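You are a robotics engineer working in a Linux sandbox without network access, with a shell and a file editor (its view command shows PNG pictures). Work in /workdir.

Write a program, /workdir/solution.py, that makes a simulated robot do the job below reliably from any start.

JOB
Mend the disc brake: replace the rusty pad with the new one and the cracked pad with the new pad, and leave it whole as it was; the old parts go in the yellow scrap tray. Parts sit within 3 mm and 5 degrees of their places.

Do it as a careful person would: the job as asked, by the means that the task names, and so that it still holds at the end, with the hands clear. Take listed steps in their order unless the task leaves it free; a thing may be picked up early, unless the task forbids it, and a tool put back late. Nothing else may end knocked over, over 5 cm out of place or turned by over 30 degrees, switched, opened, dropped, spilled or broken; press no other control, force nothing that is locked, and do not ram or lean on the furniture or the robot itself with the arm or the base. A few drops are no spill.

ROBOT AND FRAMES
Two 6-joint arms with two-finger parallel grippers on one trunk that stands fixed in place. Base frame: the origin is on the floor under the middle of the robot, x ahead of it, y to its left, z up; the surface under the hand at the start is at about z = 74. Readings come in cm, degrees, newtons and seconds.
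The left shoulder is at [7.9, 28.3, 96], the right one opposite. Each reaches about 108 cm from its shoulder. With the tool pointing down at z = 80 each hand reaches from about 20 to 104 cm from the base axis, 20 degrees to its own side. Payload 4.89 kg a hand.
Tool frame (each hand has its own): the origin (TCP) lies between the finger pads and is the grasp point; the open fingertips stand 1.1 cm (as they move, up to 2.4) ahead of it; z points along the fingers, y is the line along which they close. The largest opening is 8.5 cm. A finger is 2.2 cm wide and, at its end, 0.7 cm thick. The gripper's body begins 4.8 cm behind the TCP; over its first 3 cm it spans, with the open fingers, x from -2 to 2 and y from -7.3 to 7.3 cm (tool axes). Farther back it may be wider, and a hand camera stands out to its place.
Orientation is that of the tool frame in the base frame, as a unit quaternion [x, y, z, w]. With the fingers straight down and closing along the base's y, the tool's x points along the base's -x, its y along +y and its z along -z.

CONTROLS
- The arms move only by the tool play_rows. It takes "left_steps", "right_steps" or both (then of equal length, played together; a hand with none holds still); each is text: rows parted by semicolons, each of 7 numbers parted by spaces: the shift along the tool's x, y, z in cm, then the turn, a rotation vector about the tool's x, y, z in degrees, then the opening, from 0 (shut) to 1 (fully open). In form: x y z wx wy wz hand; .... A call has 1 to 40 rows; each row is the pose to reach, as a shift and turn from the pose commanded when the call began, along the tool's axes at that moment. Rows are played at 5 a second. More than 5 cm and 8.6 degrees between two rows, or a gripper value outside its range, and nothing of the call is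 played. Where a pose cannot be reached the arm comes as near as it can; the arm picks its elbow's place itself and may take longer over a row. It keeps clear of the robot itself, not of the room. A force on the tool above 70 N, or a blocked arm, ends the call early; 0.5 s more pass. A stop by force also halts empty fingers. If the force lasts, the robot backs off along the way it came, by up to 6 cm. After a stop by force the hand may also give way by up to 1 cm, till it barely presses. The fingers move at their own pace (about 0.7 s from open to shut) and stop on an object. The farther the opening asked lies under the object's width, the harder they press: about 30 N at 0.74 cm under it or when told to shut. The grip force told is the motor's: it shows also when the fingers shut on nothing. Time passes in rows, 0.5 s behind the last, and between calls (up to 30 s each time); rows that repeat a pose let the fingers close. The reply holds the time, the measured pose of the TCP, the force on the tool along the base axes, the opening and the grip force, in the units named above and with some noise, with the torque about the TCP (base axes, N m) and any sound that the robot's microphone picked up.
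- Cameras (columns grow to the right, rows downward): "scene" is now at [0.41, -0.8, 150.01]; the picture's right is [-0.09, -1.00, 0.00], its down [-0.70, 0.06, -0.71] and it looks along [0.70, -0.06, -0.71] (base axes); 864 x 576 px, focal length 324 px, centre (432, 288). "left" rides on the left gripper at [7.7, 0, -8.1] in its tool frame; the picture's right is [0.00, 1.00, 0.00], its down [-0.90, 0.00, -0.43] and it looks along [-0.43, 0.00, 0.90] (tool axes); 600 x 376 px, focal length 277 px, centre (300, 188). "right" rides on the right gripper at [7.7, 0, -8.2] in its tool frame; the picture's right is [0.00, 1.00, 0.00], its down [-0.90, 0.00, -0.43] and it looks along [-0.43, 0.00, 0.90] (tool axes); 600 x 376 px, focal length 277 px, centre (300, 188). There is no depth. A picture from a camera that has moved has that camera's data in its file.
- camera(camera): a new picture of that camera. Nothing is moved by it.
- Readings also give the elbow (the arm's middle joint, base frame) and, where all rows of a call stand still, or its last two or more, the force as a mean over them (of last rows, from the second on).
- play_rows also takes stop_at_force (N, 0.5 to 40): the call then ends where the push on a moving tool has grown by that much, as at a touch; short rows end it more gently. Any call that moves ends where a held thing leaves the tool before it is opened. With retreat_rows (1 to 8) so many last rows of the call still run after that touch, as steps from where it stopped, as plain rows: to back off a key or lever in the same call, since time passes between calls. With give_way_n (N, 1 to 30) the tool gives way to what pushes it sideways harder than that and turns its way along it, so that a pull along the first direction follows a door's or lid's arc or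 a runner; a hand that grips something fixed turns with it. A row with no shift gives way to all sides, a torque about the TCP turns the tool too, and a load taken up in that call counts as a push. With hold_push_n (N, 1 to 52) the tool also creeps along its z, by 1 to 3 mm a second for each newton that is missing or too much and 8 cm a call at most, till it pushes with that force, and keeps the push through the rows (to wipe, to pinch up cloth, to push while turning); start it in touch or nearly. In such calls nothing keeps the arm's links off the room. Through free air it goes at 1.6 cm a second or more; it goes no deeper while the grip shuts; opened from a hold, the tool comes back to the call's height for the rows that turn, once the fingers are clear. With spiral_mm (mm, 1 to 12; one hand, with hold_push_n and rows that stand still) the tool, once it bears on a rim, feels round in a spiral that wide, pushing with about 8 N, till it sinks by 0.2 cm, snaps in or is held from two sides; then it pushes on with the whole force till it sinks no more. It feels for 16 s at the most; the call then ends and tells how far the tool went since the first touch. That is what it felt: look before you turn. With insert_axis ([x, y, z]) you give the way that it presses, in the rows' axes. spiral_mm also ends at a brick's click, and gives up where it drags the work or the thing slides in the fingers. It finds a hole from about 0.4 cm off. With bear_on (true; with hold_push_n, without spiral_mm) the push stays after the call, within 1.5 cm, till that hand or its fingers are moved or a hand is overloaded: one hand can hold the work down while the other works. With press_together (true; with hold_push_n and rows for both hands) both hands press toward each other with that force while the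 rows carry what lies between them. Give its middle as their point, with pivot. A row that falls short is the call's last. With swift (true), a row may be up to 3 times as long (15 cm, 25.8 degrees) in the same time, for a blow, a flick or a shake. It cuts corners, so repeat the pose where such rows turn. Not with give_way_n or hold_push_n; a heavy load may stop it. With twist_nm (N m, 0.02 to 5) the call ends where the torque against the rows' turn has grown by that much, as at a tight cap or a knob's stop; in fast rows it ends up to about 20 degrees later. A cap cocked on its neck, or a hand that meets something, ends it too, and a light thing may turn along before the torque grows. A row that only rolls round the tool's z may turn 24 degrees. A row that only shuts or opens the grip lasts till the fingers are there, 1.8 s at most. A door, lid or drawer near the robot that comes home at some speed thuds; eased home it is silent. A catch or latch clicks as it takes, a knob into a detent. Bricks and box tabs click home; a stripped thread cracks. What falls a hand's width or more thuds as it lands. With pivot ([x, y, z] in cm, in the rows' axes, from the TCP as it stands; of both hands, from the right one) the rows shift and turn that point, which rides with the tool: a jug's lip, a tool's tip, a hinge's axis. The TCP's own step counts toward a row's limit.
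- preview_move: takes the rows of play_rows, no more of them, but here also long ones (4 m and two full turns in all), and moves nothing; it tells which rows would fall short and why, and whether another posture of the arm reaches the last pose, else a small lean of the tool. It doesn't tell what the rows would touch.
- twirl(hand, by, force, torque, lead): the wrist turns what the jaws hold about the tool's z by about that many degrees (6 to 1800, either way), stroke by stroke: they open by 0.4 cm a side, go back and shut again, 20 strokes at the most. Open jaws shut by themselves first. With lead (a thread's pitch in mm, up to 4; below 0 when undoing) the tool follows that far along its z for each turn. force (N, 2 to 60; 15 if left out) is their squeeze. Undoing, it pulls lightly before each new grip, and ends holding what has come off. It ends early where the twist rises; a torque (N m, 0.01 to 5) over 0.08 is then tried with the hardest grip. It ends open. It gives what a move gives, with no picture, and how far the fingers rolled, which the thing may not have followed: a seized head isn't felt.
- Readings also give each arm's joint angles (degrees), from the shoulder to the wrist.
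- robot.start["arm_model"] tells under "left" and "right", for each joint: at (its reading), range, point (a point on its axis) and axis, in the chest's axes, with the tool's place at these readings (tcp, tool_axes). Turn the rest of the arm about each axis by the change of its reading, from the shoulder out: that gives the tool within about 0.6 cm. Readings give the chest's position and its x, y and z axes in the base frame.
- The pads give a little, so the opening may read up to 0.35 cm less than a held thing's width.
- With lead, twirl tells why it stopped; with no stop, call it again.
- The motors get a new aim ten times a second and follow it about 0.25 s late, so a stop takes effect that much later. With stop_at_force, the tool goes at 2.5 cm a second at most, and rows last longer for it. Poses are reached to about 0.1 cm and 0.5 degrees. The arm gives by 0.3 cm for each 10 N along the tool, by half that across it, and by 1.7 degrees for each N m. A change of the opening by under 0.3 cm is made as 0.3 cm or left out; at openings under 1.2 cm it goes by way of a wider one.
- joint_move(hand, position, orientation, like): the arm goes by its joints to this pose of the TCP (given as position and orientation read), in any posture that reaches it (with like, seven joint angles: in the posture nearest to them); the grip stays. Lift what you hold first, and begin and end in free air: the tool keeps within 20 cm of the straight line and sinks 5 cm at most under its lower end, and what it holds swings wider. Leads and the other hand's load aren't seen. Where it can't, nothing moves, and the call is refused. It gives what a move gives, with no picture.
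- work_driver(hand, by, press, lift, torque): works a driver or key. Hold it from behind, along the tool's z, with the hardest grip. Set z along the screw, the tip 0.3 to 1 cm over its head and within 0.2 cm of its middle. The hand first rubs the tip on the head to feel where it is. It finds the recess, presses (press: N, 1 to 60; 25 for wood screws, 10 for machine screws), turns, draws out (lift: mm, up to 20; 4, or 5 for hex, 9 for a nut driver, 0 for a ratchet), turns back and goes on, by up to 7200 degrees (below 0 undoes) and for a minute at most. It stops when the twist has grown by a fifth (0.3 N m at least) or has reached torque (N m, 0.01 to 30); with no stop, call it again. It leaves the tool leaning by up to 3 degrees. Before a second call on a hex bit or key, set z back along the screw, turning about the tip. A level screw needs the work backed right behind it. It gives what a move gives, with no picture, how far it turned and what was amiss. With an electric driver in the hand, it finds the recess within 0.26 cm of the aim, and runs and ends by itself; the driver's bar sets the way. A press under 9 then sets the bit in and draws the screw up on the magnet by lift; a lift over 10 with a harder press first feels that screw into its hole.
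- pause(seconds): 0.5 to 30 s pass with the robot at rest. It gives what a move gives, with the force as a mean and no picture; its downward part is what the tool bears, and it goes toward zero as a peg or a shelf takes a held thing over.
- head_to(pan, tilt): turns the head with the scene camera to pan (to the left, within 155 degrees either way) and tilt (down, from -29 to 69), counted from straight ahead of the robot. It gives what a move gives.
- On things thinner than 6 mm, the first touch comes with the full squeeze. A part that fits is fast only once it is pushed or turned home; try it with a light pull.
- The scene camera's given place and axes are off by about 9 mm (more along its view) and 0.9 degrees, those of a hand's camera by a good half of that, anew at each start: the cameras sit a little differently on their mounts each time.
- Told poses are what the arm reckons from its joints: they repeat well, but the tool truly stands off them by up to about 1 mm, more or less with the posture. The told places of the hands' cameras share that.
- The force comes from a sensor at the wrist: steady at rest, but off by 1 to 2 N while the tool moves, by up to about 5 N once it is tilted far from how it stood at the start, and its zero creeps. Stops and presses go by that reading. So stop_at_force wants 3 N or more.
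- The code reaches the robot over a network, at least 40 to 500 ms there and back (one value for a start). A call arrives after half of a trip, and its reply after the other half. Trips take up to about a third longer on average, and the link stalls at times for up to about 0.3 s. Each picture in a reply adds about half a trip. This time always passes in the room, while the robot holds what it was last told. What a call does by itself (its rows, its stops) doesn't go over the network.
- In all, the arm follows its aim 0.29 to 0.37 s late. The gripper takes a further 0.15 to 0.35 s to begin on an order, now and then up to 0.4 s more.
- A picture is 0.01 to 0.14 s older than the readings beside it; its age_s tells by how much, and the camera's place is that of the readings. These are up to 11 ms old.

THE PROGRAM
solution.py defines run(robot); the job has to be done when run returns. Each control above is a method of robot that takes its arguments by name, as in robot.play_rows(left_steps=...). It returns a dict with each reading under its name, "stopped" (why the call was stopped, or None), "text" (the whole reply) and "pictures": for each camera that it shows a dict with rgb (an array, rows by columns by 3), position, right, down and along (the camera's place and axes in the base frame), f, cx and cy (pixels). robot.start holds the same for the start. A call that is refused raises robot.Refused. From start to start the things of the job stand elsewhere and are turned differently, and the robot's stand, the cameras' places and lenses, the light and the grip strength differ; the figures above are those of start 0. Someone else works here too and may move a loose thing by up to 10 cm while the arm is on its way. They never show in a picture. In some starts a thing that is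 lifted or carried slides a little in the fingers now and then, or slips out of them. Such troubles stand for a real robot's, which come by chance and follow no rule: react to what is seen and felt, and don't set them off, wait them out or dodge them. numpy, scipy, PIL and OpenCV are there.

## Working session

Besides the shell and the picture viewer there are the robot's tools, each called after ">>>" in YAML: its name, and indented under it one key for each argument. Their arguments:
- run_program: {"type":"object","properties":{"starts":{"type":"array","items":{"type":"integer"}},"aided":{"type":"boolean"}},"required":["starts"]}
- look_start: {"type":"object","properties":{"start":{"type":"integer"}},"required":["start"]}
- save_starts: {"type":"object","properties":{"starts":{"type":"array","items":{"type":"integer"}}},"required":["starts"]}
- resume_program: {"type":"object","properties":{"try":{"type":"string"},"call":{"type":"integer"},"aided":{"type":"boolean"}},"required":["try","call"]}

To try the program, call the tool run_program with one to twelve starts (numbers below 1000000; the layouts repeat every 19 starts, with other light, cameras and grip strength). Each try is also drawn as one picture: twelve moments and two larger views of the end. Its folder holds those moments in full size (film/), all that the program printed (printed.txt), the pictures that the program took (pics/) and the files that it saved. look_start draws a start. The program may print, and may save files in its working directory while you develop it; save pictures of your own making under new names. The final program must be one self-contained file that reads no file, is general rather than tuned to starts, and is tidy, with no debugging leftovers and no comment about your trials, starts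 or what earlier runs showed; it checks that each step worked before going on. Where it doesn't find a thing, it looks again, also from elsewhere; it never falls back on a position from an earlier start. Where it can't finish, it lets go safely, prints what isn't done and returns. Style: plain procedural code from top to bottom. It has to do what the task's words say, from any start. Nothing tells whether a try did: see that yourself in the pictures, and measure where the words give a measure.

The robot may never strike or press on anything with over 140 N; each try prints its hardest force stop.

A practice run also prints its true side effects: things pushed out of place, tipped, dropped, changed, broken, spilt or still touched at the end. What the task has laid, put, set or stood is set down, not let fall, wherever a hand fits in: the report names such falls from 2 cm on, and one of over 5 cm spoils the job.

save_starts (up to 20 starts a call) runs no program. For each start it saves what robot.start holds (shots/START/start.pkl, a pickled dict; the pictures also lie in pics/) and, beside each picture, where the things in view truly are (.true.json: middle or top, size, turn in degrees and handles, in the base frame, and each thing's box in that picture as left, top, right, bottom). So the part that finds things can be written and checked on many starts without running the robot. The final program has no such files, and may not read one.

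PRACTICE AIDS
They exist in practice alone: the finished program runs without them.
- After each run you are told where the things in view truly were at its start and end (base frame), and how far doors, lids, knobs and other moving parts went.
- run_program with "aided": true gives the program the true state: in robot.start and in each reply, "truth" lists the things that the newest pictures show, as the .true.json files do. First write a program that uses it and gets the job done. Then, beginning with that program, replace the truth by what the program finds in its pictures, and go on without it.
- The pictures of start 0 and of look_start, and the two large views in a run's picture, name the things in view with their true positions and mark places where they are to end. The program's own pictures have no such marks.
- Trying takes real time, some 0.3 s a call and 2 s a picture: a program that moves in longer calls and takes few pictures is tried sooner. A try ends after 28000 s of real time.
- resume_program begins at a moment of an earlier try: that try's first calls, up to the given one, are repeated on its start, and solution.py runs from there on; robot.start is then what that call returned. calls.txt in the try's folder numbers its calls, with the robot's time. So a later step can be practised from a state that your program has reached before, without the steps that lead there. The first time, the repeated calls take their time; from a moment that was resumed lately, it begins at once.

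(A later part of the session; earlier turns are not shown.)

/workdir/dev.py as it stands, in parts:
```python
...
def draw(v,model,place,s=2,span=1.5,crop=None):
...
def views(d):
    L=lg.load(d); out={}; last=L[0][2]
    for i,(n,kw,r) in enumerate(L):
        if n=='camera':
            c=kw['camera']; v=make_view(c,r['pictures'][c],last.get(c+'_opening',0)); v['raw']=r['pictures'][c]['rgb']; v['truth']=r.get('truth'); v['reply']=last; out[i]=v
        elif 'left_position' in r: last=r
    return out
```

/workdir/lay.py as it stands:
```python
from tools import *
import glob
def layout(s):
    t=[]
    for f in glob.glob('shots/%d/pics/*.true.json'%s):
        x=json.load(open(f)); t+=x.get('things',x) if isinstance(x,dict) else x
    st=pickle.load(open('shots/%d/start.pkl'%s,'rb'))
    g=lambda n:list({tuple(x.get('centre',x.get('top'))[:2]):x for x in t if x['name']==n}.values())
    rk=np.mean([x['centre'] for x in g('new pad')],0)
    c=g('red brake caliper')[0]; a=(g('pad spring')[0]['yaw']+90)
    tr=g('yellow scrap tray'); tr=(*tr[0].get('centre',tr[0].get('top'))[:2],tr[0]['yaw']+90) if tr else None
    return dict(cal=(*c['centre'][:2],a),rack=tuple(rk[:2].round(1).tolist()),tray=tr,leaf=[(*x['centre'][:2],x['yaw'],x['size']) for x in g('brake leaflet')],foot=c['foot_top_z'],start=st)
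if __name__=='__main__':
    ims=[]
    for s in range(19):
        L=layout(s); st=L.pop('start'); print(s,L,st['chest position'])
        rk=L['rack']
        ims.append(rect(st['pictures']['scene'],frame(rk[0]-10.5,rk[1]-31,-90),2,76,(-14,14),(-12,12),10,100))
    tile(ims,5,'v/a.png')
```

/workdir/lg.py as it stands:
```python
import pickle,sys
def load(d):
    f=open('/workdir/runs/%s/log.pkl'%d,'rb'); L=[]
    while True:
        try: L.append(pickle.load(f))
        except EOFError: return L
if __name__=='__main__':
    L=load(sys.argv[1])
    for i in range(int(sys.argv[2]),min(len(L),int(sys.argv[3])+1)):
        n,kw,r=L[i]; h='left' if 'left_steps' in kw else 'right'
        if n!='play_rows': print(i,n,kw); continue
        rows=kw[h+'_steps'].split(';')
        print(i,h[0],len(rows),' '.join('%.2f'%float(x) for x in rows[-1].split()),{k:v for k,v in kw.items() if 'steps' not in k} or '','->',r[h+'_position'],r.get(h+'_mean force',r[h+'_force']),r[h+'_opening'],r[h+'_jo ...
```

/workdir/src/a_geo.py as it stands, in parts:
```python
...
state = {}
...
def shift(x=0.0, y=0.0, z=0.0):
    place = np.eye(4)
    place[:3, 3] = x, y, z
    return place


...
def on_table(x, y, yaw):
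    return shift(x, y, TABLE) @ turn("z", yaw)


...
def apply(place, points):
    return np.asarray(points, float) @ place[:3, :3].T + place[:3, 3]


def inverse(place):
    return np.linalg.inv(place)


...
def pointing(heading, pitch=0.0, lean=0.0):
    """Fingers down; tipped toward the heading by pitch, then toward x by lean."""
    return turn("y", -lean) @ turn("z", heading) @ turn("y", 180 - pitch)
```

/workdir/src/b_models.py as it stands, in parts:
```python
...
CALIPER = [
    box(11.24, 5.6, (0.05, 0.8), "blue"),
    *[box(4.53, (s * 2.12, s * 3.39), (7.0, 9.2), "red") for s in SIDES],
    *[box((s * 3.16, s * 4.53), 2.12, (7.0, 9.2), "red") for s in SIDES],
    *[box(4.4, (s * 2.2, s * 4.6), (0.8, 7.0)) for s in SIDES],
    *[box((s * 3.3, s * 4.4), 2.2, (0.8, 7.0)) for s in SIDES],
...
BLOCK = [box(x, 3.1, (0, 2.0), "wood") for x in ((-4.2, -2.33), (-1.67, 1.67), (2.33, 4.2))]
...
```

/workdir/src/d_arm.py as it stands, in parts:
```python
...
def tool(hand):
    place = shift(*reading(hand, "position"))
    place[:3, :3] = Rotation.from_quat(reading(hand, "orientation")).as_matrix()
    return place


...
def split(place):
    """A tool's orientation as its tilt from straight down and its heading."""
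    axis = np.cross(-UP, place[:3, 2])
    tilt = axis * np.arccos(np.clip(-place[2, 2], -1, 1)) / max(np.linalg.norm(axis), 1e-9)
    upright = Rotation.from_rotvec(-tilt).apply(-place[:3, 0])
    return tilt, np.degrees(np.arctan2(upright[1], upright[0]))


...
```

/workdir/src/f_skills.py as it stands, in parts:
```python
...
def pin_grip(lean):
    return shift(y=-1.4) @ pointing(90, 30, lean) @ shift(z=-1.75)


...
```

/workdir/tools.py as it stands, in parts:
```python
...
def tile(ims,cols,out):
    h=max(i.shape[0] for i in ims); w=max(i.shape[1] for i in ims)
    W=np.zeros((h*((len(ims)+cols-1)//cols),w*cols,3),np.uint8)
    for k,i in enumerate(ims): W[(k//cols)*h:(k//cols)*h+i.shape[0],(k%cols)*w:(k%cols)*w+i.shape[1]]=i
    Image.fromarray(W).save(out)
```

>>> run_program:
  starts: [1,4,8,9]
  aided: true

```text
start 1: the program ran to its end; ended at 567 s after 232 calls; force stops 0; side effects: bp spring is still touched; picture: runs/021_start1/film.png
truly, at the start (base frame, cm): red brake caliper middle [83.8, 12.2, 78.6], turned 111.0 degrees; new pad middle [81.5, 30.4, 78.9], turned 90.0 degrees; new pad middle [81.5, 24.6, 78.9], turned -90.0 degrees; pad spring middle [83.8, 12.2, 83.4], turned -69.0 degrees; pad pin middle [82.2, 10.8, 82.4], turned -69.0 degrees; rusty pad middle [83.3, 13.5, 81.1], turned 111.0 degrees; cracked pad middle [84.3, 10.9, 81.1], turned -69.0 degrees; yellow scrap tray top [85.4, -6.9, 74.4], turned -92.0 degrees
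truly, at the end (base frame, cm): red brake caliper middle [84.0, 12.1, 78.6], turned 100.0 degrees; new pad middle [83.5, 13.5, 81.1], turned 111.0 degrees; new pad middle [84.5, 10.8, 81.2], turned -69.0 degrees; pad spring middle [84.1, 12.0, 84.9], turned -69.0 degrees; pad pin middle [69.0, -4.3, 75.9], turned 0.0 degrees; pad pin middle [73.0, -4.3, 75.9], turned 0.0 degrees; rusty pad middle [86.6, -3.7, 75.1], turned -161.0 degrees; cracked pad middle [81.4, -7.5, 76.1], turned 43.0 degrees; yellow scrap tray top [85.4, -6.9, 74.4], turned -92.0 degrees; yellow scrap tray middle [85.4, -6.9, 75.5], turned -92.0 degrees; brake leaflet middle [108.9, 8.3, 87.3], turned -94.0 degrees; dowel pin middle [69.0, -46.0, 75.9], turned -90.0 degrees; idler spindle middle [69.0, -50.5, 76.2], turned -90.0 degrees; drive gear middle [74.0, -50.5, 78.2], turned -90.0 degrees; relief spring middle [74.0, -46.0, 75.8], turned -90.0 degrees
#232 TROUBLE in refit_spring Trouble the spring doesn't go down to its seat
#232 ENDED BY the spring doesn't go down to its seat
#232 end t=567 real 665

start 4: the program ran to its end; ended at 210 s after 86 calls; force stops 0; side effects: none; picture: runs/021_start4/film.png
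truly, at the start (base frame, cm): red brake caliper middle [82.6, 3.1, 78.6], turned 96.0 degrees; new pad middle [81.5, 25.4, 78.9], turned 90.0 degrees; new pad middle [81.5, 19.6, 78.9], turned -90.0 degrees; pad spring middle [82.6, 3.1, 83.4], turned -84.0 degrees; pad pin middle [80.6, 2.1, 82.4], turned -84.0 degrees; pad pin middle [84.6, 2.5, 82.4], turned -84.0 degrees; rusty pad middle [82.4, 4.5, 81.1], turned 96.0 degrees; cracked pad middle [82.7, 1.7, 81.1], turned -84.0 degrees; yellow scrap tray top [70.6, -19.9, 74.4], turned -90.0 degrees; yellow scrap tray middle [70.6, -19.9, 75.5], turned -90.0 degrees
truly, at the end (base frame, cm): red brake caliper middle [82.6, 3.0, 78.6], turned 108.0 degrees; new pad middle [81.5, 25.4, 78.9], turned 90.0 degrees; new pad middle [81.5, 19.6, 78.9], turned -90.0 degrees; pad spring middle [82.6, 3.0, 83.4], turned -84.0 degrees; pad pin middle [69.0, -7.7, 75.9], turned 0.0 degrees; pad pin middle [84.7, 2.5, 82.4], turned -84.0 degrees; rusty pad middle [82.5, 4.4, 81.1], turned 96.0 degrees; cracked pad middle [82.7, 1.7, 81.1], turned -84.0 degrees; yellow scrap tray top [70.6, -19.9, 74.4], turned -90.0 degrees; yellow scrap tray middle [70.6, -19.9, 75.5], turned -90.0 degrees; brake leaflet middle [110.9, 14.1, 87.3], turned -90.0 degrees
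#86 TROUBLE in steady Trouble the left arm fell short of a pose
#86 ENDED BY the left arm fell short of a pose
#86 end t=210 real 238

start 8: the program ran to its end; ended at 698 s after 274 calls; force stops 0; side effects: bp rig is still touched; bp pin b is still touched; picture: runs/021_start8/film.png
truly, at the start (base frame, cm): red brake caliper middle [83.5, -9.6, 78.6], turned 53.0 degrees; new pad middle [81.5, 15.4, 78.9], turned 90.0 degrees; new pad middle [81.5, 9.6, 78.9], turned -90.0 degrees; pad spring middle [83.5, -9.6, 83.4], turned -127.0 degrees; pad pin middle [81.4, -9.0, 82.4], turned -127.0 degrees; pad pin middle [84.6, -11.5, 82.4], turned -127.0 degrees; rusty pad middle [84.3, -8.5, 81.1], turned 53.0 degrees; cracked pad middle [82.7, -10.7, 81.1], turned -127.0 degrees; yellow scrap tray top [85.2, -35.4, 74.4], turned -99.0 degrees; dowel pin middle [69.0, -57.0, 75.9], turned -90.0 degrees; dowel pin middle [69.0, -61.0, 75.9], turned -90.0 degrees; relief plunger middle [74.0, -57.0, 75.6], turned -90.0 degrees; relief spring middle [74.0, -61.0, 75.8], turned -90.0 degrees; idler spindle middle [69.0, -65.5, 76.2], turned -90.0 degrees; drive gear middle [74.0, -65.5, 78.2], turned -90.0 degrees; yellow scrap tray middle [85.2, -35.4, 75.5], turned -99.0 degrees
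truly, at the end (base frame, cm): red brake caliper middle [83.8, -9.9, 78.6], turned -100.0 degrees; new pad middle [84.7, -8.8, 81.1], turned 52.0 degrees; new pad middle [83.0, -11.0, 81.1], turned -128.0 degrees; pad spring middle [83.8, -10.0, 83.4], turned -128.0 degrees; pad pin middle [69.0, -19.3, 75.9], turned 0.0 degrees; pad pin middle [81.3, -16.5, 82.3], turned -32.0 degrees; rusty pad middle [89.1, -35.6, 75.1], turned -33.0 degrees; cracked pad middle [81.1, -35.0, 75.1], turned 120.0 degrees; yellow scrap tray top [85.2, -35.4, 74.4], turned -99.0 degrees; yellow scrap tray middle [85.2, -35.4, 75.5], turned -99.0 degrees; brake leaflet middle [110.8, -2.5, 87.3], turned -91.0 degrees; relief plunger middle [74.0, -57.0, 75.6], turned -90.0 degrees; dowel pin middle [69.0, -57.0, 75.9], turned -90.0 degrees; pump cover middle [86.0, -58.5, 75.3], turned -90.0 degrees; relief spring middle [74.0, -61.0, 75.8], turned -90.0 degrees; dowel pin middle [69.0, -61.0, 75.9], turned -90.0 degrees
#274 TROUBLE in press_pin Trouble the pin doesn't go home
#274 ENDED BY the pin doesn't go home
#274 end t=698 real 850

start 9: the program ran to its end; ended at 150 s after 65 calls; force stops 0; side effects: none; picture: runs/021_start9/film.png
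truly, at the start (base frame, cm): red brake caliper middle [85.7, 13.9, 78.6], turned 47.0 degrees; new pad middle [86.5, 35.4, 78.9], turned 90.0 degrees; new pad middle [86.5, 29.6, 78.9], turned -90.0 degrees; pad spring middle [85.7, 13.9, 83.4], turned -133.0 degrees; pad pin middle [83.7, 14.7, 82.4], turned -133.0 degrees; pad pin middle [86.6, 12.0, 82.4], turned -133.0 degrees; rusty pad middle [86.6, 14.9, 81.1], turned 47.0 degrees; cracked pad middle [84.7, 12.9, 81.1], turned -133.0 degrees; yellow scrap tray top [80.3, -16.5, 74.4], turned -76.0 degrees; yellow scrap tray middle [80.3, -16.5, 75.5], turned -76.0 degrees; dowel pin middle [74.0, -37.0, 75.9], turned -90.0 degrees
truly, at the end (base frame, cm): red brake caliper middle [85.7, 13.9, 78.6], turned 47.0 degrees; new pad middle [86.5, 35.4, 78.9], turned 90.0 degrees; new pad middle [86.5, 29.6, 78.9], turned -90.0 degrees; pad spring middle [85.7, 13.9, 83.4], turned -133.0 degrees; pad pin middle [83.7, 14.7, 82.4], turned -133.0 degrees; pad pin middle [86.6, 12.0, 82.4], turned -133.0 degrees; rusty pad middle [86.6, 14.9, 81.1], turned 47.0 degrees; cracked pad middle [84.7, 12.9, 81.1], turned -133.0 degrees; yellow scrap tray top [80.3, -16.5, 74.4], turned -76.0 degrees; brake leaflet middle [114.0, 17.6, 87.3], turned -96.0 degrees; yellow scrap tray middle [80.3, -16.5, 75.5], turned -76.0 degrees
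#65 TROUBLE in calibrate_hand Trouble the right camera's views of the caliper don't agree
#65 ENDED BY the right camera's views of the caliper don't agree
#65 end t=149 real 109
```

```bash
cd /workdir; cat > tr.sh <<'EOF'
#!/bin/sh
# sh tr.sh run from to
awk -v a=$2 -v b=${3:-9999} '{n=substr($1,2)+0; if(n>=a&&n<=b)print}' /workdir/runs/$1/trace.txt | sed -E 's/ +/ /g; s/\| .*//' | cut -c1-130
EOF
sh tr.sh 021_start9 20 | grep -v "=="; python lg.py 021_start4 78 86 j | cut -c1-260; sh tr.sh 021_start1 192;  sh tr.sh 021_start8 250
```

```text
#22 refine [ 85.8 14.35 -43.52] 0.76
#22 refine [ 85.8 14.35 -43.51] 0.75
#22 sight right caliper True 
#35 calibrate [ 85.78 13.95 -43.76] 0.13 [-0.21 0.04 -0.25 0.26 -0.22 0.03]
#37 refine [ 85.79 14.35 -43.5 ] 0.76
#37 refine [ 85.79 14.35 -43.5 ] 0.76
#37 sight right caliper True 
#50 calibrate [ 85.77 13.96 -43.44] 0.10 [-0.23 -0.02 -0.27 0.17 -0.06 -0.22]
#52 refine [ 85.8 14.3 -43.47] 0.65
#52 refine [ 85.8 14.3 -43.47] 0.65
#52 sight right caliper True 
#65 calibrate [ 85.76 13.98 -43.66] 0.08 [-0.2 -0. -0.25 0.18 -0.17 -0.04]
#65 TROUBLE in calibrate_hand Trouble the right camera's views of the caliper don't agree
#65 ENDED BY the right camera's views of the caliper don't agree
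#65 end t=149 real 109
78 r 6 3.73 -2.48 6.36 0.03 0.05 0.51 0.00  -> [68.61, -2.82, 78.51] [-1.19, 0.56, 0.68] 1.21 [32.6, 51.6, 0.0, 76.2, 126.6, 125.8, 128.5]  
79 r 20 0.92 -0.70 1.61 0.36 0.15 -0.15 0.00 {'stop_at_force': 3} -> [68.6, -2.8, 77.57] [-2.4, -0.3, 0.4] 1.21 [32.6, 52.4, 0.0, 76.1, 127.2, 125.8, 128.6] stopped in row 12 (right hand): the force on the tool changed by as much as was asked; the commanded po
80 r 6 0.00 0.00 0.00 0.00 0.00 0.00 0.28  -> [68.61, -2.8, 77.58] [-1.05, 0.44, 0.76] 2.36 [32.5, 52.3, 0.0, 76.2, 127.2, 125.2, 128.6]  
81 r 7 -0.00 0.00 -4.00 -0.00 -0.00 -0.00 0.28  -> [67.43, -0.76, 80.88] [-0.6, 0.8, 0.5] 2.36 [34.3, 50.0, 0.0, 74.5, 122.0, 125.1, 130.7]  
82 l 24 -28.32 -42.39 13.47 2.40 -26.75 85.23 0.00  -> [78.26, 3.43, 93.68] [-0.46, -0.03, -0.32] 0.0 [14.6, 38.7, 0.0, 77.2, 137.0, 76.3, -69.5]  
83 camera {'camera': 'left'}
84 l 5 1.42 -1.17 4.53 0.21 -0.02 0.39 0.00  -> [78.28, 3.43, 93.09] [-0.4, -0.4, -0.3] 0.0 [14.6, 39.1, 0.0, 77.5, 137.8, 76.3, -69.5]  
85 l 5 1.24 -1.04 3.99 0.23 0.14 0.50 0.00  -> [78.26, 3.43, 93.1] [-0.4, -0.4, -0.1] 0.0 [14.6, 39.1, 0.0, 77.5, 137.7, 76.3, -69.5]  
86 l 5 1.23 -1.02 4.01 0.24 -0.02 0.47 0.00  -> [78.26, 3.43, 93.09] [-0.5, -0.4, -0.2] 0.0 [14.6, 39.1, 0.0, 77.5, 137.7, 76.3, -69.5]  
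#193 == fit_pad -1 t=471
#197 refine [81.6 27.32 -0.02] 0.66
#197 refine [81.6 27.32 -0.01] 0.64
#197 sight left rack True 
#199 move l [ 2.04 12.55 9.91] o3.24 F[-0.2 0. -0. ] T [-0.01 -0.07 0.01] 
#200 grasp l [ 1.86 12.19 0.6 ] o1.80 F[-0.7 0.2 -0.1] grip 43
#202 move l [ 1.84 12.15 3.59] o1.80 F[-0.2 0. -2.5] T [-0.02 -0.07 0.01] 
#205 refine [84.12 12.07 20.71] 0.70
#205 refine [84.13 12.07 20.71] 0.69
#205 sight left caliper True 
#207 move l [ 0.07 -1.49 9.1 ] o1.80 F[-1.8 0.3 3.5] T [ 0.02 -0.05 0.03] 
#209 move l [-0.11 -1.58 8.94] o1.80 F[-0. -0.3 -2.1] T [-0.01 0. 0. ] 
#209 enter [ 0.07 -0.3 6.45]
#210 move l [-0.09 -1.45 8.36] o1.80 F[-0.8 -0.4 -2. ] T [ 0.03 -0.03 0.04] 
#211 move l [-0.05 -1.91 8.38] o1.80 F[-1.7 2.1 -1.8] T [ 0.16 0.13 -0.06] 
#212 move l [-0.06 -2.02 7.34] o1.80 F[ 0.1 2.2 -1.5] T [ 0.13 -0.13 0.11] 
#213 move l [-0.08 -2.02 6.31] o1.80 F[-0. -0.7 -2.3] T [-0.02 0.01 0. ] 
#214 move l [-0.17 -1.83 4.8 ] o1.80 F[ 0.2 -0.5 -2.2] T [ 0. 0.01 -0.01] 
#215 move l [-0.12 -1.86 2.83] o1.80 F[ 0.2 -0.3 0.3] T [ 0.03 -0.04 0.01] STOP
#217 == refit_spring left t=534
#221 refine [68.71 27.46 -0.09] 0.80
#221 refine [68.71 27.46 -0.09] 0.80
#221 sight left spring True 
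#223 move l [-8.95 19.88 4.05] o2.84 F[0.5 0.2 0.3] T [-0.08 0.08 0. ] 
#224 grasp l [-8.95 19.89 -0.02] o1.40 F[0.5 0.1 0.4] grip 43
#226 move l [-8.97 19.87 1.02] o1.40 F[ 0.6 0.3 -0.4] T [0.01 0.05 0.01] 
#229 refine [84.09 12.05 20.66] 0.82
#229 refine [84.09 12.05 20.66] 0.83
#229 sight left caliper True 
#231 move l [-0.01 0.05 11.21] o1.40 F[ 0.4 -0. -0.3] T [-0.04 0.06 0.02] 
#231 enter [0. 0. 3.7]
#232 move l [-0.04 -0.06 9.27] o1.40 F[0.6 0.3 0.6] T [-0.02 0.06 0.02] STOP
#232 TROUBLE in refit_spring Trouble the spring doesn't go down to its seat
#232 ENDED BY the spring doesn't go down to its seat
#232 end t=567 real 665
#250 follow r [ 2.09 -8.88 8.38] o1.20 F[-0.7 0.3 0.5]
#251 follow r [ 2.03 -8.48 8.35] o1.20 F[-0.3 0.5 0.4]
#252 follow r [ 2.08 -8.06 8.36] o1.20 F[-0.5 0.5 0.3]
#253 follow r [ 2.06 -7.67 8.35] o1.20 F[-0.2 0.2 0.5]
#254 follow r [ 2.08 -7.28 8.34] o1.20 F[-0.4 0.6 0.2]
#255 follow r [ 2.12 -6.88 8.36] o1.20 F[-0.4 0.5 0.5]
#256 follow r [ 2.06 -6.63 8.34] o1.20 F[ 0.2 -4.2 0.4]
#257 follow r [ 2.06 -6.23 8.35] o1.20 F[-0.5 -5.2 0.5]
#258 follow r [ 2.09 -5.95 8.35] o1.20 F[-1.2 -7.5 1.2]
#259 follow r [ 2.12 -5.8 8.38] o1.20 F[ -2.3 -15.6 1.6]
#260 follow r [ 2.2 -5.46 8.38] o1.20 F[ 1.5 -15.5 1.6]
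#261 follow r [ 2.26 -5.33 8.33] o1.20 F[ 0.5 -23.3 2.2]
#262 follow r [ 2.4 -5.04 8.32] o1.20 F[ 2.7 -25.6 1.1]
#263 follow r [ 2.53 -4.55 8.29] o1.20 F[ 6.2 -24.8 0.8]
#264 follow r [ 2.54 -3.97 8.3 ] o1.20 F[ 5.3 -19.7 -0.3]
#265 follow r [ 2.51 -3.55 8.31] o1.20 F[ 2.6 -18.9 0.2]
#266 follow r [ 2.53 -3.36 8.29] o1.20 F[ 2.3 -18.8 0.3]
#266 == press_pin 1 t=681
#273 move r [ 1.68 -8.24 9.92] o1.16 F[0.1 4.5 1. ] T [-0.15 -0.02 0.02] STOP
#274 TROUBLE in press_pin Trouble the pin doesn't go home
#274 ENDED BY the pin doesn't go home
#274 end t=698 real 850
```

```bash
cd /workdir && python -c "
from dev import *
V=views('021_start9'); state['mount']['right']=np.array([-0.21,0.04,-0.25,0.26,-0.22,0.03])
tile([draw(V[i],CALIPER,on_table(85.78,13.95,-43.6),1) for i in V if 22<i<36],3,'v/a.png')
V=views('021_start8'); print(list(V)); A=[V[i]['raw'] for i in list(V)[-4:]]
V=views('021_start1'); A+=[V[i]['raw'] for i in list(V)[-2:]]
tile(A,3,'v/b.png')
"; ls runs/021_start8/film; sh tr.sh 021_start8 40 110 | grep -E "follow|grasp" | awk 'NR%2'
```

```text
[3, 5, 7, 9, 11, 13, 16, 18, 20, 23, 25, 27, 29, 31, 33, 35, 37, 39, 44, 50, 73, 80, 104, 116, 132, 140, 151, 159, 172, 180, 190, 198, 212, 220, 228, 235, 243]
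00_0s.png
01_21s.png
02_61s.png
03_91s.png
04_125s.png
05_158s.png
06_220s.png
07_277s.png
08_358s.png
09_446s.png
10_622s.png
11_698s.png
#53 grasp r [-2. -3.36 8.42] o1.20 F[-0.7 0.7 0.7] grip 35
#55 follow r [-2. -3.45 8.44] o1.20 F[0.5 8. 0.5]
#57 follow r [-1.99 -4.07 8.46] o1.20 F[0.3 8. 0.2]
#59 follow r [-2. -5.1 8.46] o1.20 F[-0.2 8.3 0.6]
#61 follow r [-1.99 -6.07 8.46] o1.20 F[-0.5 8.1 0.5]
#63 follow r [-1.96 -7.24 8.42] o1.20 F[-0.6 3. 0.9]
#65 follow r [-1.96 -8.33 8.41] o1.20 F[-0.4 0.2 0.4]
#67 follow r [ -1.94 -10.01 8.4 ] o1.20 F[-0.5 0.4 0.7]
#69 follow r [ -1.96 -12.42 8.41] o1.20 F[-0.4 0.2 0.8]
#84 follow r [ 2.03 -3.42 8.41] o1.20 F[0.7 4.4 0.5]
#86 follow r [ 2.02 -3.42 8.43] o1.20 F[ 0.8 12.8 0.5]
#88 follow r [ 2. -3.63 8.44] o1.20 F[-0.2 16.7 0.7]
#90 follow r [ 1.98 -4.62 8.45] o1.20 F[-0.5 17.1 0.8]
#92 follow r [ 1.97 -5.6 8.49] o1.20 F[-0.1 17.7 0.2]
#94 follow r [ 1.95 -6.6 8.48] o1.20 F[-0.3 17.5 1. ]
#96 follow r [ 2.07 -8.16 8.45] o1.20 F[-0.3 0.5 0.6]
#98 follow r [ 2.03 -9.83 8.4 ] o1.20 F[-0.4 0.6 0.4]
#100 follow r [ 2.07 -12.22 8.38] o1.20 F[-0.4 0.4 0.2]
```

View /workdir/v/a.png

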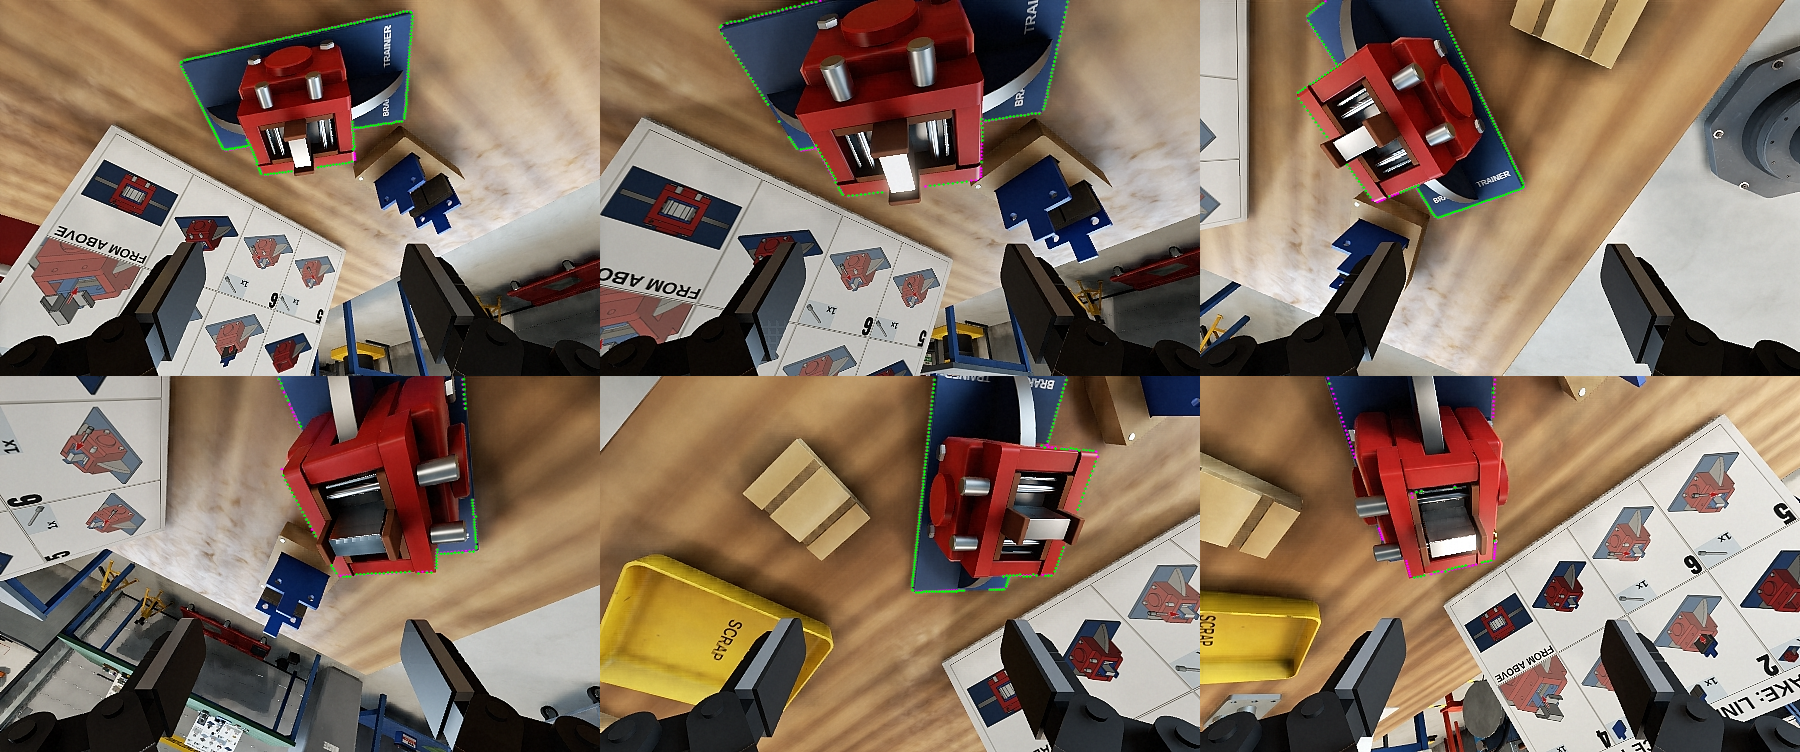

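View /workdir/v/b.png

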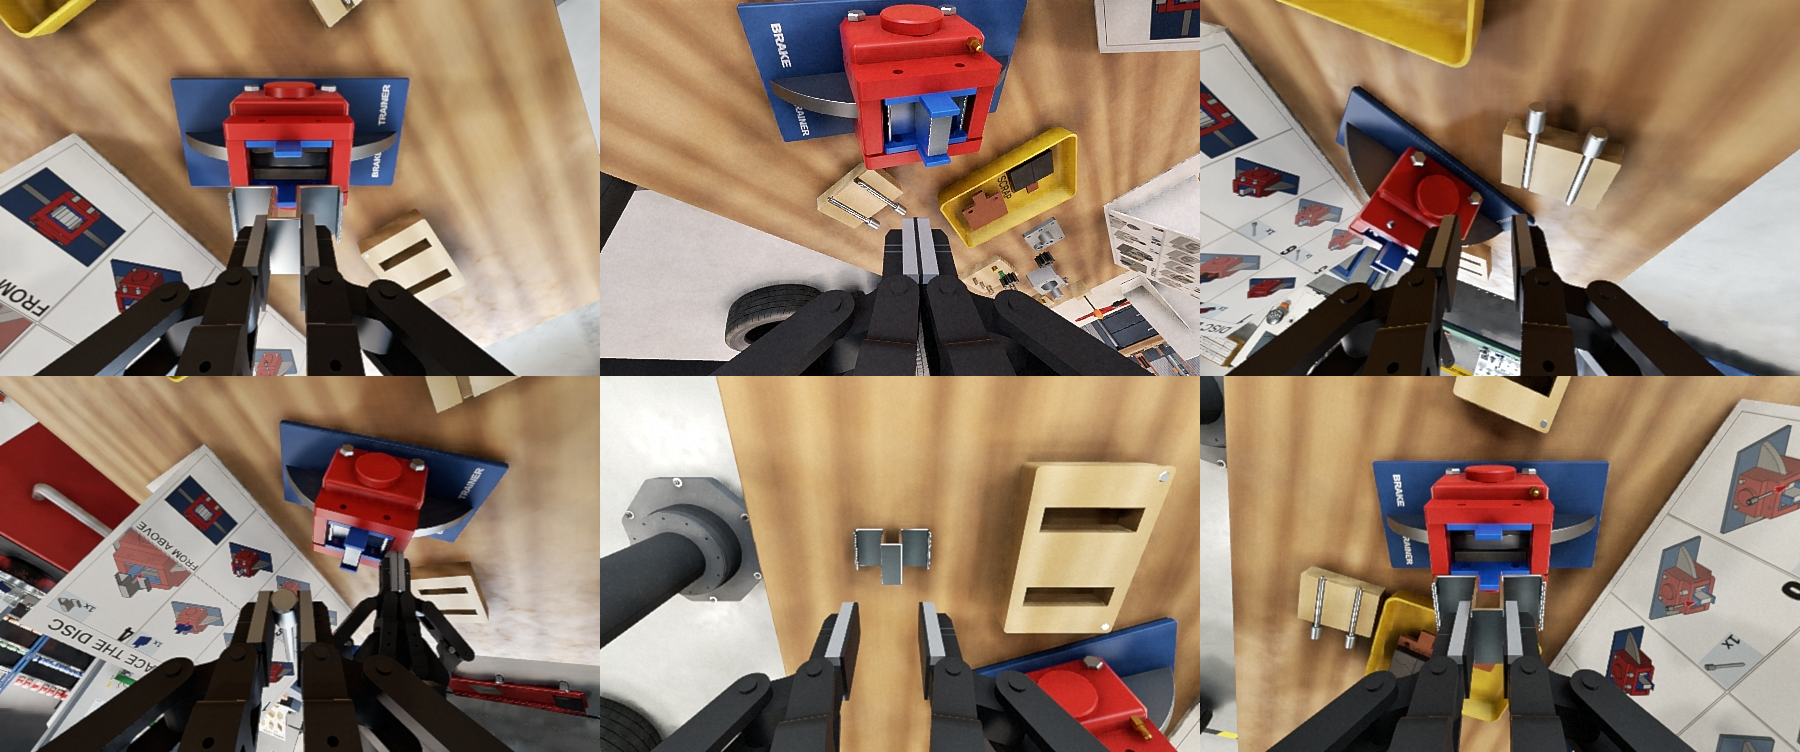

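```bash
cd /workdir && python -c "
from dev import *
A=[]
def c(v): return cv2.resize(v['raw'][195:345,250:350],None,fx=3.5,fy=3.5,interpolation=cv2.INTER_CUBIC)
def pins(v): return [x['centre'] for x in v['truth'] if x['name']=='pad pin']
for d,ids in (('021_start8',(73,104,243)),('020_start0',(77,111,302,349)),('021_start1',(None,))):
    V=views(d)
    if ids==(None,): ids=[i for i in V if V[i]['name']=='right' and abs(V[i]['reply']['right_opening']-1.2)<.1]
    for i in ids:
        v=V[i]; A.append(c(v)); state['reply']=v['reply']; T=tool('right')@inverse(pin_grip(20))
        P=tool('right')@shift(z=1.75)@inverse(pointing(90,30,0))@shift(y=1.4)
        print(d,i,[apply(inverse(P),p).round(2) for p in pins(v) if np.linalg.norm(apply(inverse(P),p))<4])
tile(A,5,'v/a.png')
"
```

```text
021_start8 73 [array([ 0.13,  2.49, -0.04])]
021_start8 104 [array([ 0.12,  2.6 , -0.08])]
021_start8 243 [array([-0.01,  1.76,  0.03])]
020_start0 77 [array([-0.11,  2.61,  0.04])]
020_start0 111 [array([-0.1 ,  2.48, -0.03])]
020_start0 302 [array([-0.07,  2.61,  0.05])]
020_start0 349 [array([-0.05,  2.54,  0.01])]
021_start1 74 [array([ 0.02,  2.62, -0.16])]
021_start1 106 [array([ 0.07,  2.58, -0.06])]
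```

View /workdir/v/a.png

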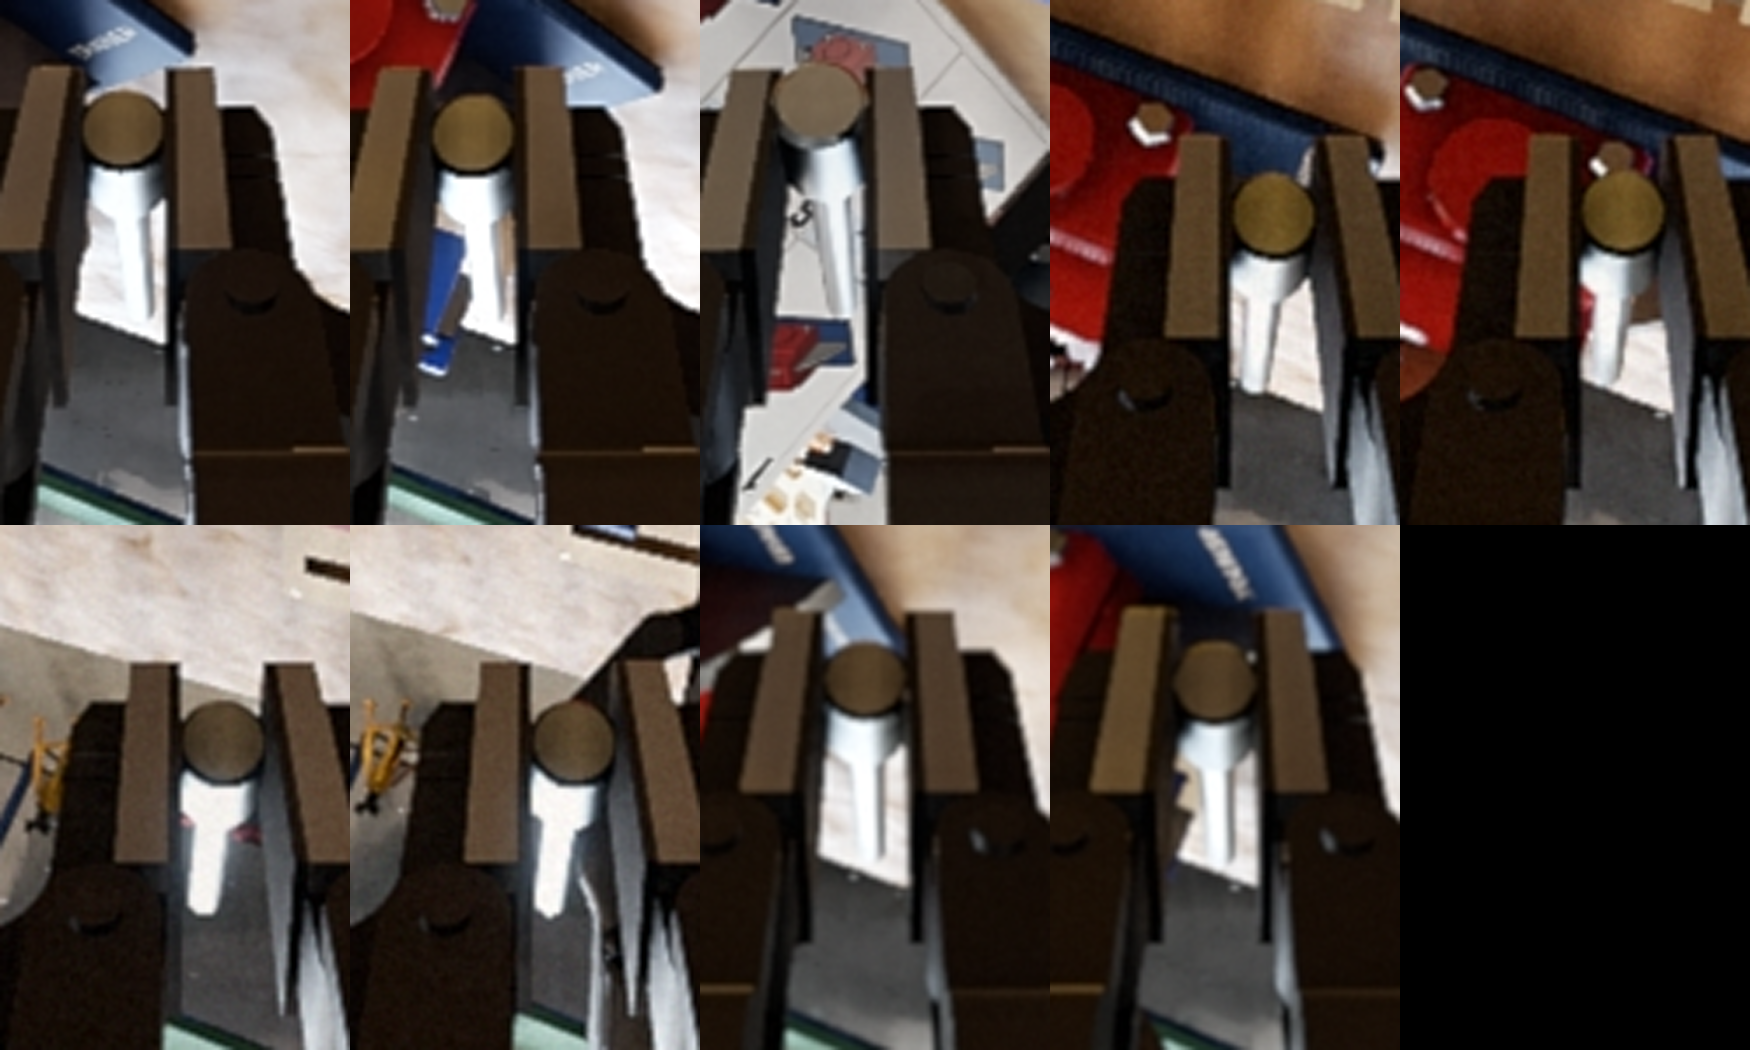

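```bash
cd /workdir && grep -B2 "sight right block" runs/021_start8/trace.txt | grep refine | awk 'NR%2'; sh tr.sh 021_start8 233 244; python lg.py 021_start8 236 243 | cut -c1-200; python -c "
from dev import *
V=views('021_start8')
for i in (235,): print([x['centre'] for x in V[i]['truth'] if 'pin' in x['name']])
V=views('021_start1')
for i in (205,229): print([(x['name'],x['centre'],x['yaw'],x['tilt']) for x in V[i]['truth'] if 'new' in x['name'] or 'pad spring' in x['name']])
Image.fromarray(cv2.resize(V[229]['raw'][80:300,200:380],None,fx=5,fy=5,interpolation=cv2.INTER_CUBIC)).save('v/a.png')
"
```

```text
#39   refine [ 72.94 -18.44  -0.11] 0.36
#73   refine [ 70.99 -18.36  -0.82] 0.44
#104   refine [ 70.87 -19.29   0.51] 0.30
#235   refine [ 70.96 -18.39  -0.15] 0.34
#235 refine [ 70.96 -18.39 -0.15] 0.34
#235 refine [ 64.93 -25.29 2.81] 0.13
#235 sight right block True 
#237 move r [ -0.14 -18.2 3.36] o2.41 F[-0.1 0.3 1.4] T [-0.11 -0.04 0. ] 
#238 grasp r [ -1.1 -16.14 1.92] o1.20 F[0. 0.5 1.1] grip 35
#240 move r [ -1.1 -16.14 3.43] o1.20 F[-0.4 0.6 0.8] T [-0.23 -0.08 -0.01] 
#240 == push_pin 1 t=628
#243 refine [ 83.67 -9.66 -37.48] 0.68
#243 refine [ 83.67 -9.66 -37.49] 0.68
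#243 sight right caliper True 
236 r 6 2.05 2.00 5.29 0.31 0.28 0.65 0.28  -> [72.39, -24.08, 80.31] [0.14, 0.14, 1.24] 2.41   
237 r 13 1.41 0.97 2.44 0.06 0.12 -0.28 0.28 {'stop_at_force': 6} -> [72.48, -24.03, 77.36] [0.08, 0.32, 1.35] 2.41   
238 r 6 0.00 0.00 0.00 0.00 0.00 0.00 0.00  -> [72.44, -24.08, 77.34] [0.3, 0.35, 1.1] 1.2   
239 r 3 0.00 -0.00 0.00 -0.00 0.00 -0.00 0.00  -> [72.44, -24.08, 77.34] [0.48, 0.35, 1.05] 1.2   
240 r 7 -0.70 -0.52 -1.22 -0.00 0.00 -0.00 0.00 {'stop_at_force': 14} -> [72.45, -24.08, 78.85] [0.07, 0.68, 0.81] 1.2   
241 r 5 -5.09 -3.77 -8.84 -0.00 0.00 -0.00 0.00  -> [72.5, -24.05, 89.78] [0.1, 0.1, 0.9] 1.2   
242 r 15 -7.13 -8.22 -2.37 17.57 12.36 30.37 0.00  -> [78.35, -19.01, 97.77] [-0.1, 0.49, 0.17] 1.2   
243 camera {'camera': 'right'}
[[69.0, -19.3, 75.9], [73.0, -20.1, 75.9], [69.0, -57.0, 75.9], [69.0, -61.0, 75.9]]
[('new pad', [83.5, 13.5, 81.1], 111.0, 0), ('new pad', [84.6, 10.8, 91.7], -69.0, 1), ('pad spring', [68.6, 27.5, 75.6], -90.0, 0)]
[('new pad', [83.5, 13.5, 81.1], 111.0, 0), ('new pad', [84.5, 10.9, 81.1], -69.0, 0), ('pad spring', [84.2, 12.2, 91.4], -69.0, 0)]
```

View /workdir/v/a.png

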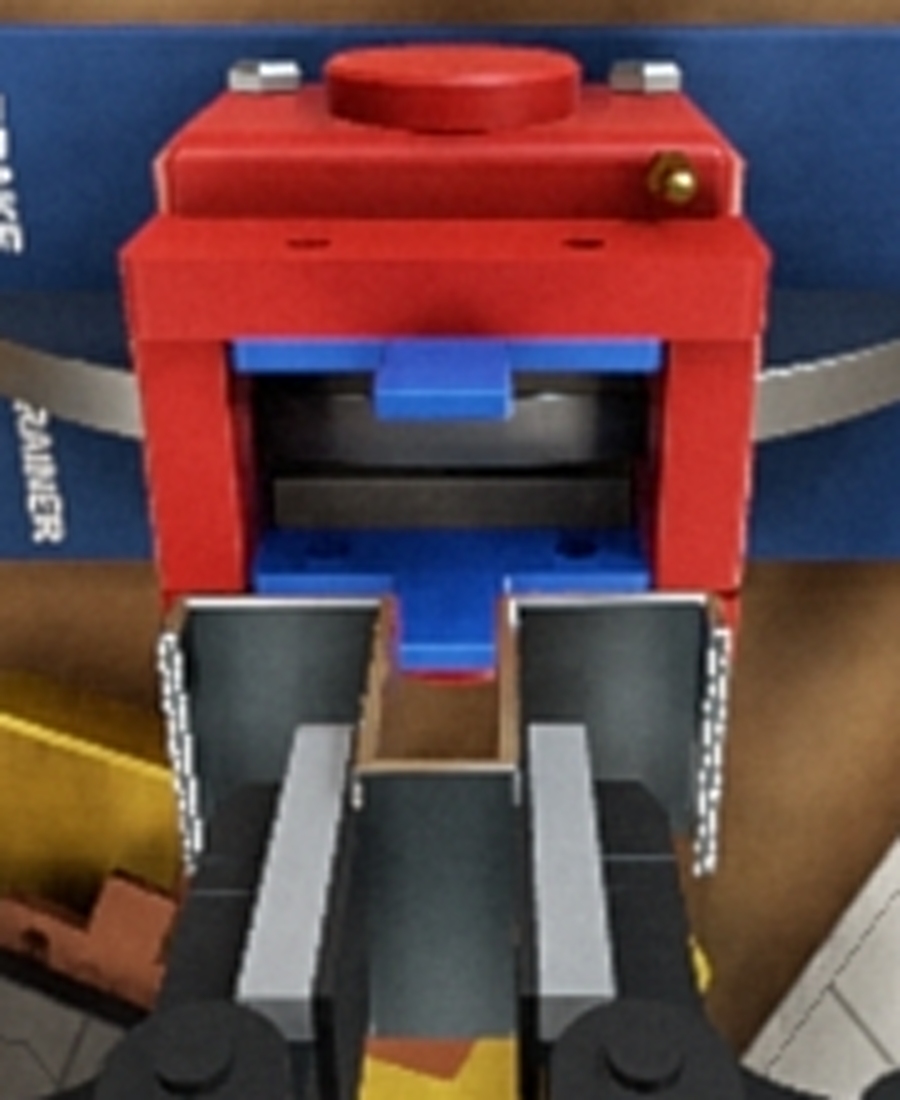

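```bash
cd /workdir && grep -h calibrate runs/021_start8/trace.txt | grep -v ==; cat >> dev.py <<'EOF'
import re
def mounts(d):
    m=[np.array(x.split('[')[2].split(']')[0].split(),float) for x in open('/workdir/runs/%s/trace.txt'%d) if re.match(r'#\d+ +calibrate ',x)]
    state['mount']['left'],state['mount']['right']=m[0],m[-1]
EOF
python -c "
from dev import *
V=views('021_start8'); mounts('021_start8'); A=[]
for i in (39,73,104,235):
    v=V[i]; A.append(draw(v,BLOCK,on_table(71,-18.5,0),3,crop=220))
for i in (39,73,104,235):
    v=dict(V[i]); v['raw']=np.repeat((v['maps']['wood']*255).astype(np.uint8)[...,None],3,2); A.append(draw(v,BLOCK,on_table(71,-18.5,0),3,crop=220))
tile(A,4,'v/a.png')
"
```

```text
#18   calibrate [ 83.52  -9.57 -37.35] 0.42 [-0.73  0.18  0.2  -0.36  0.14  0.19]
#35   calibrate [ 83.54  -9.65 -37.1 ] 0.59 [ 0.6   0.45 -0.6  -0.2   0.41  0.43]
```

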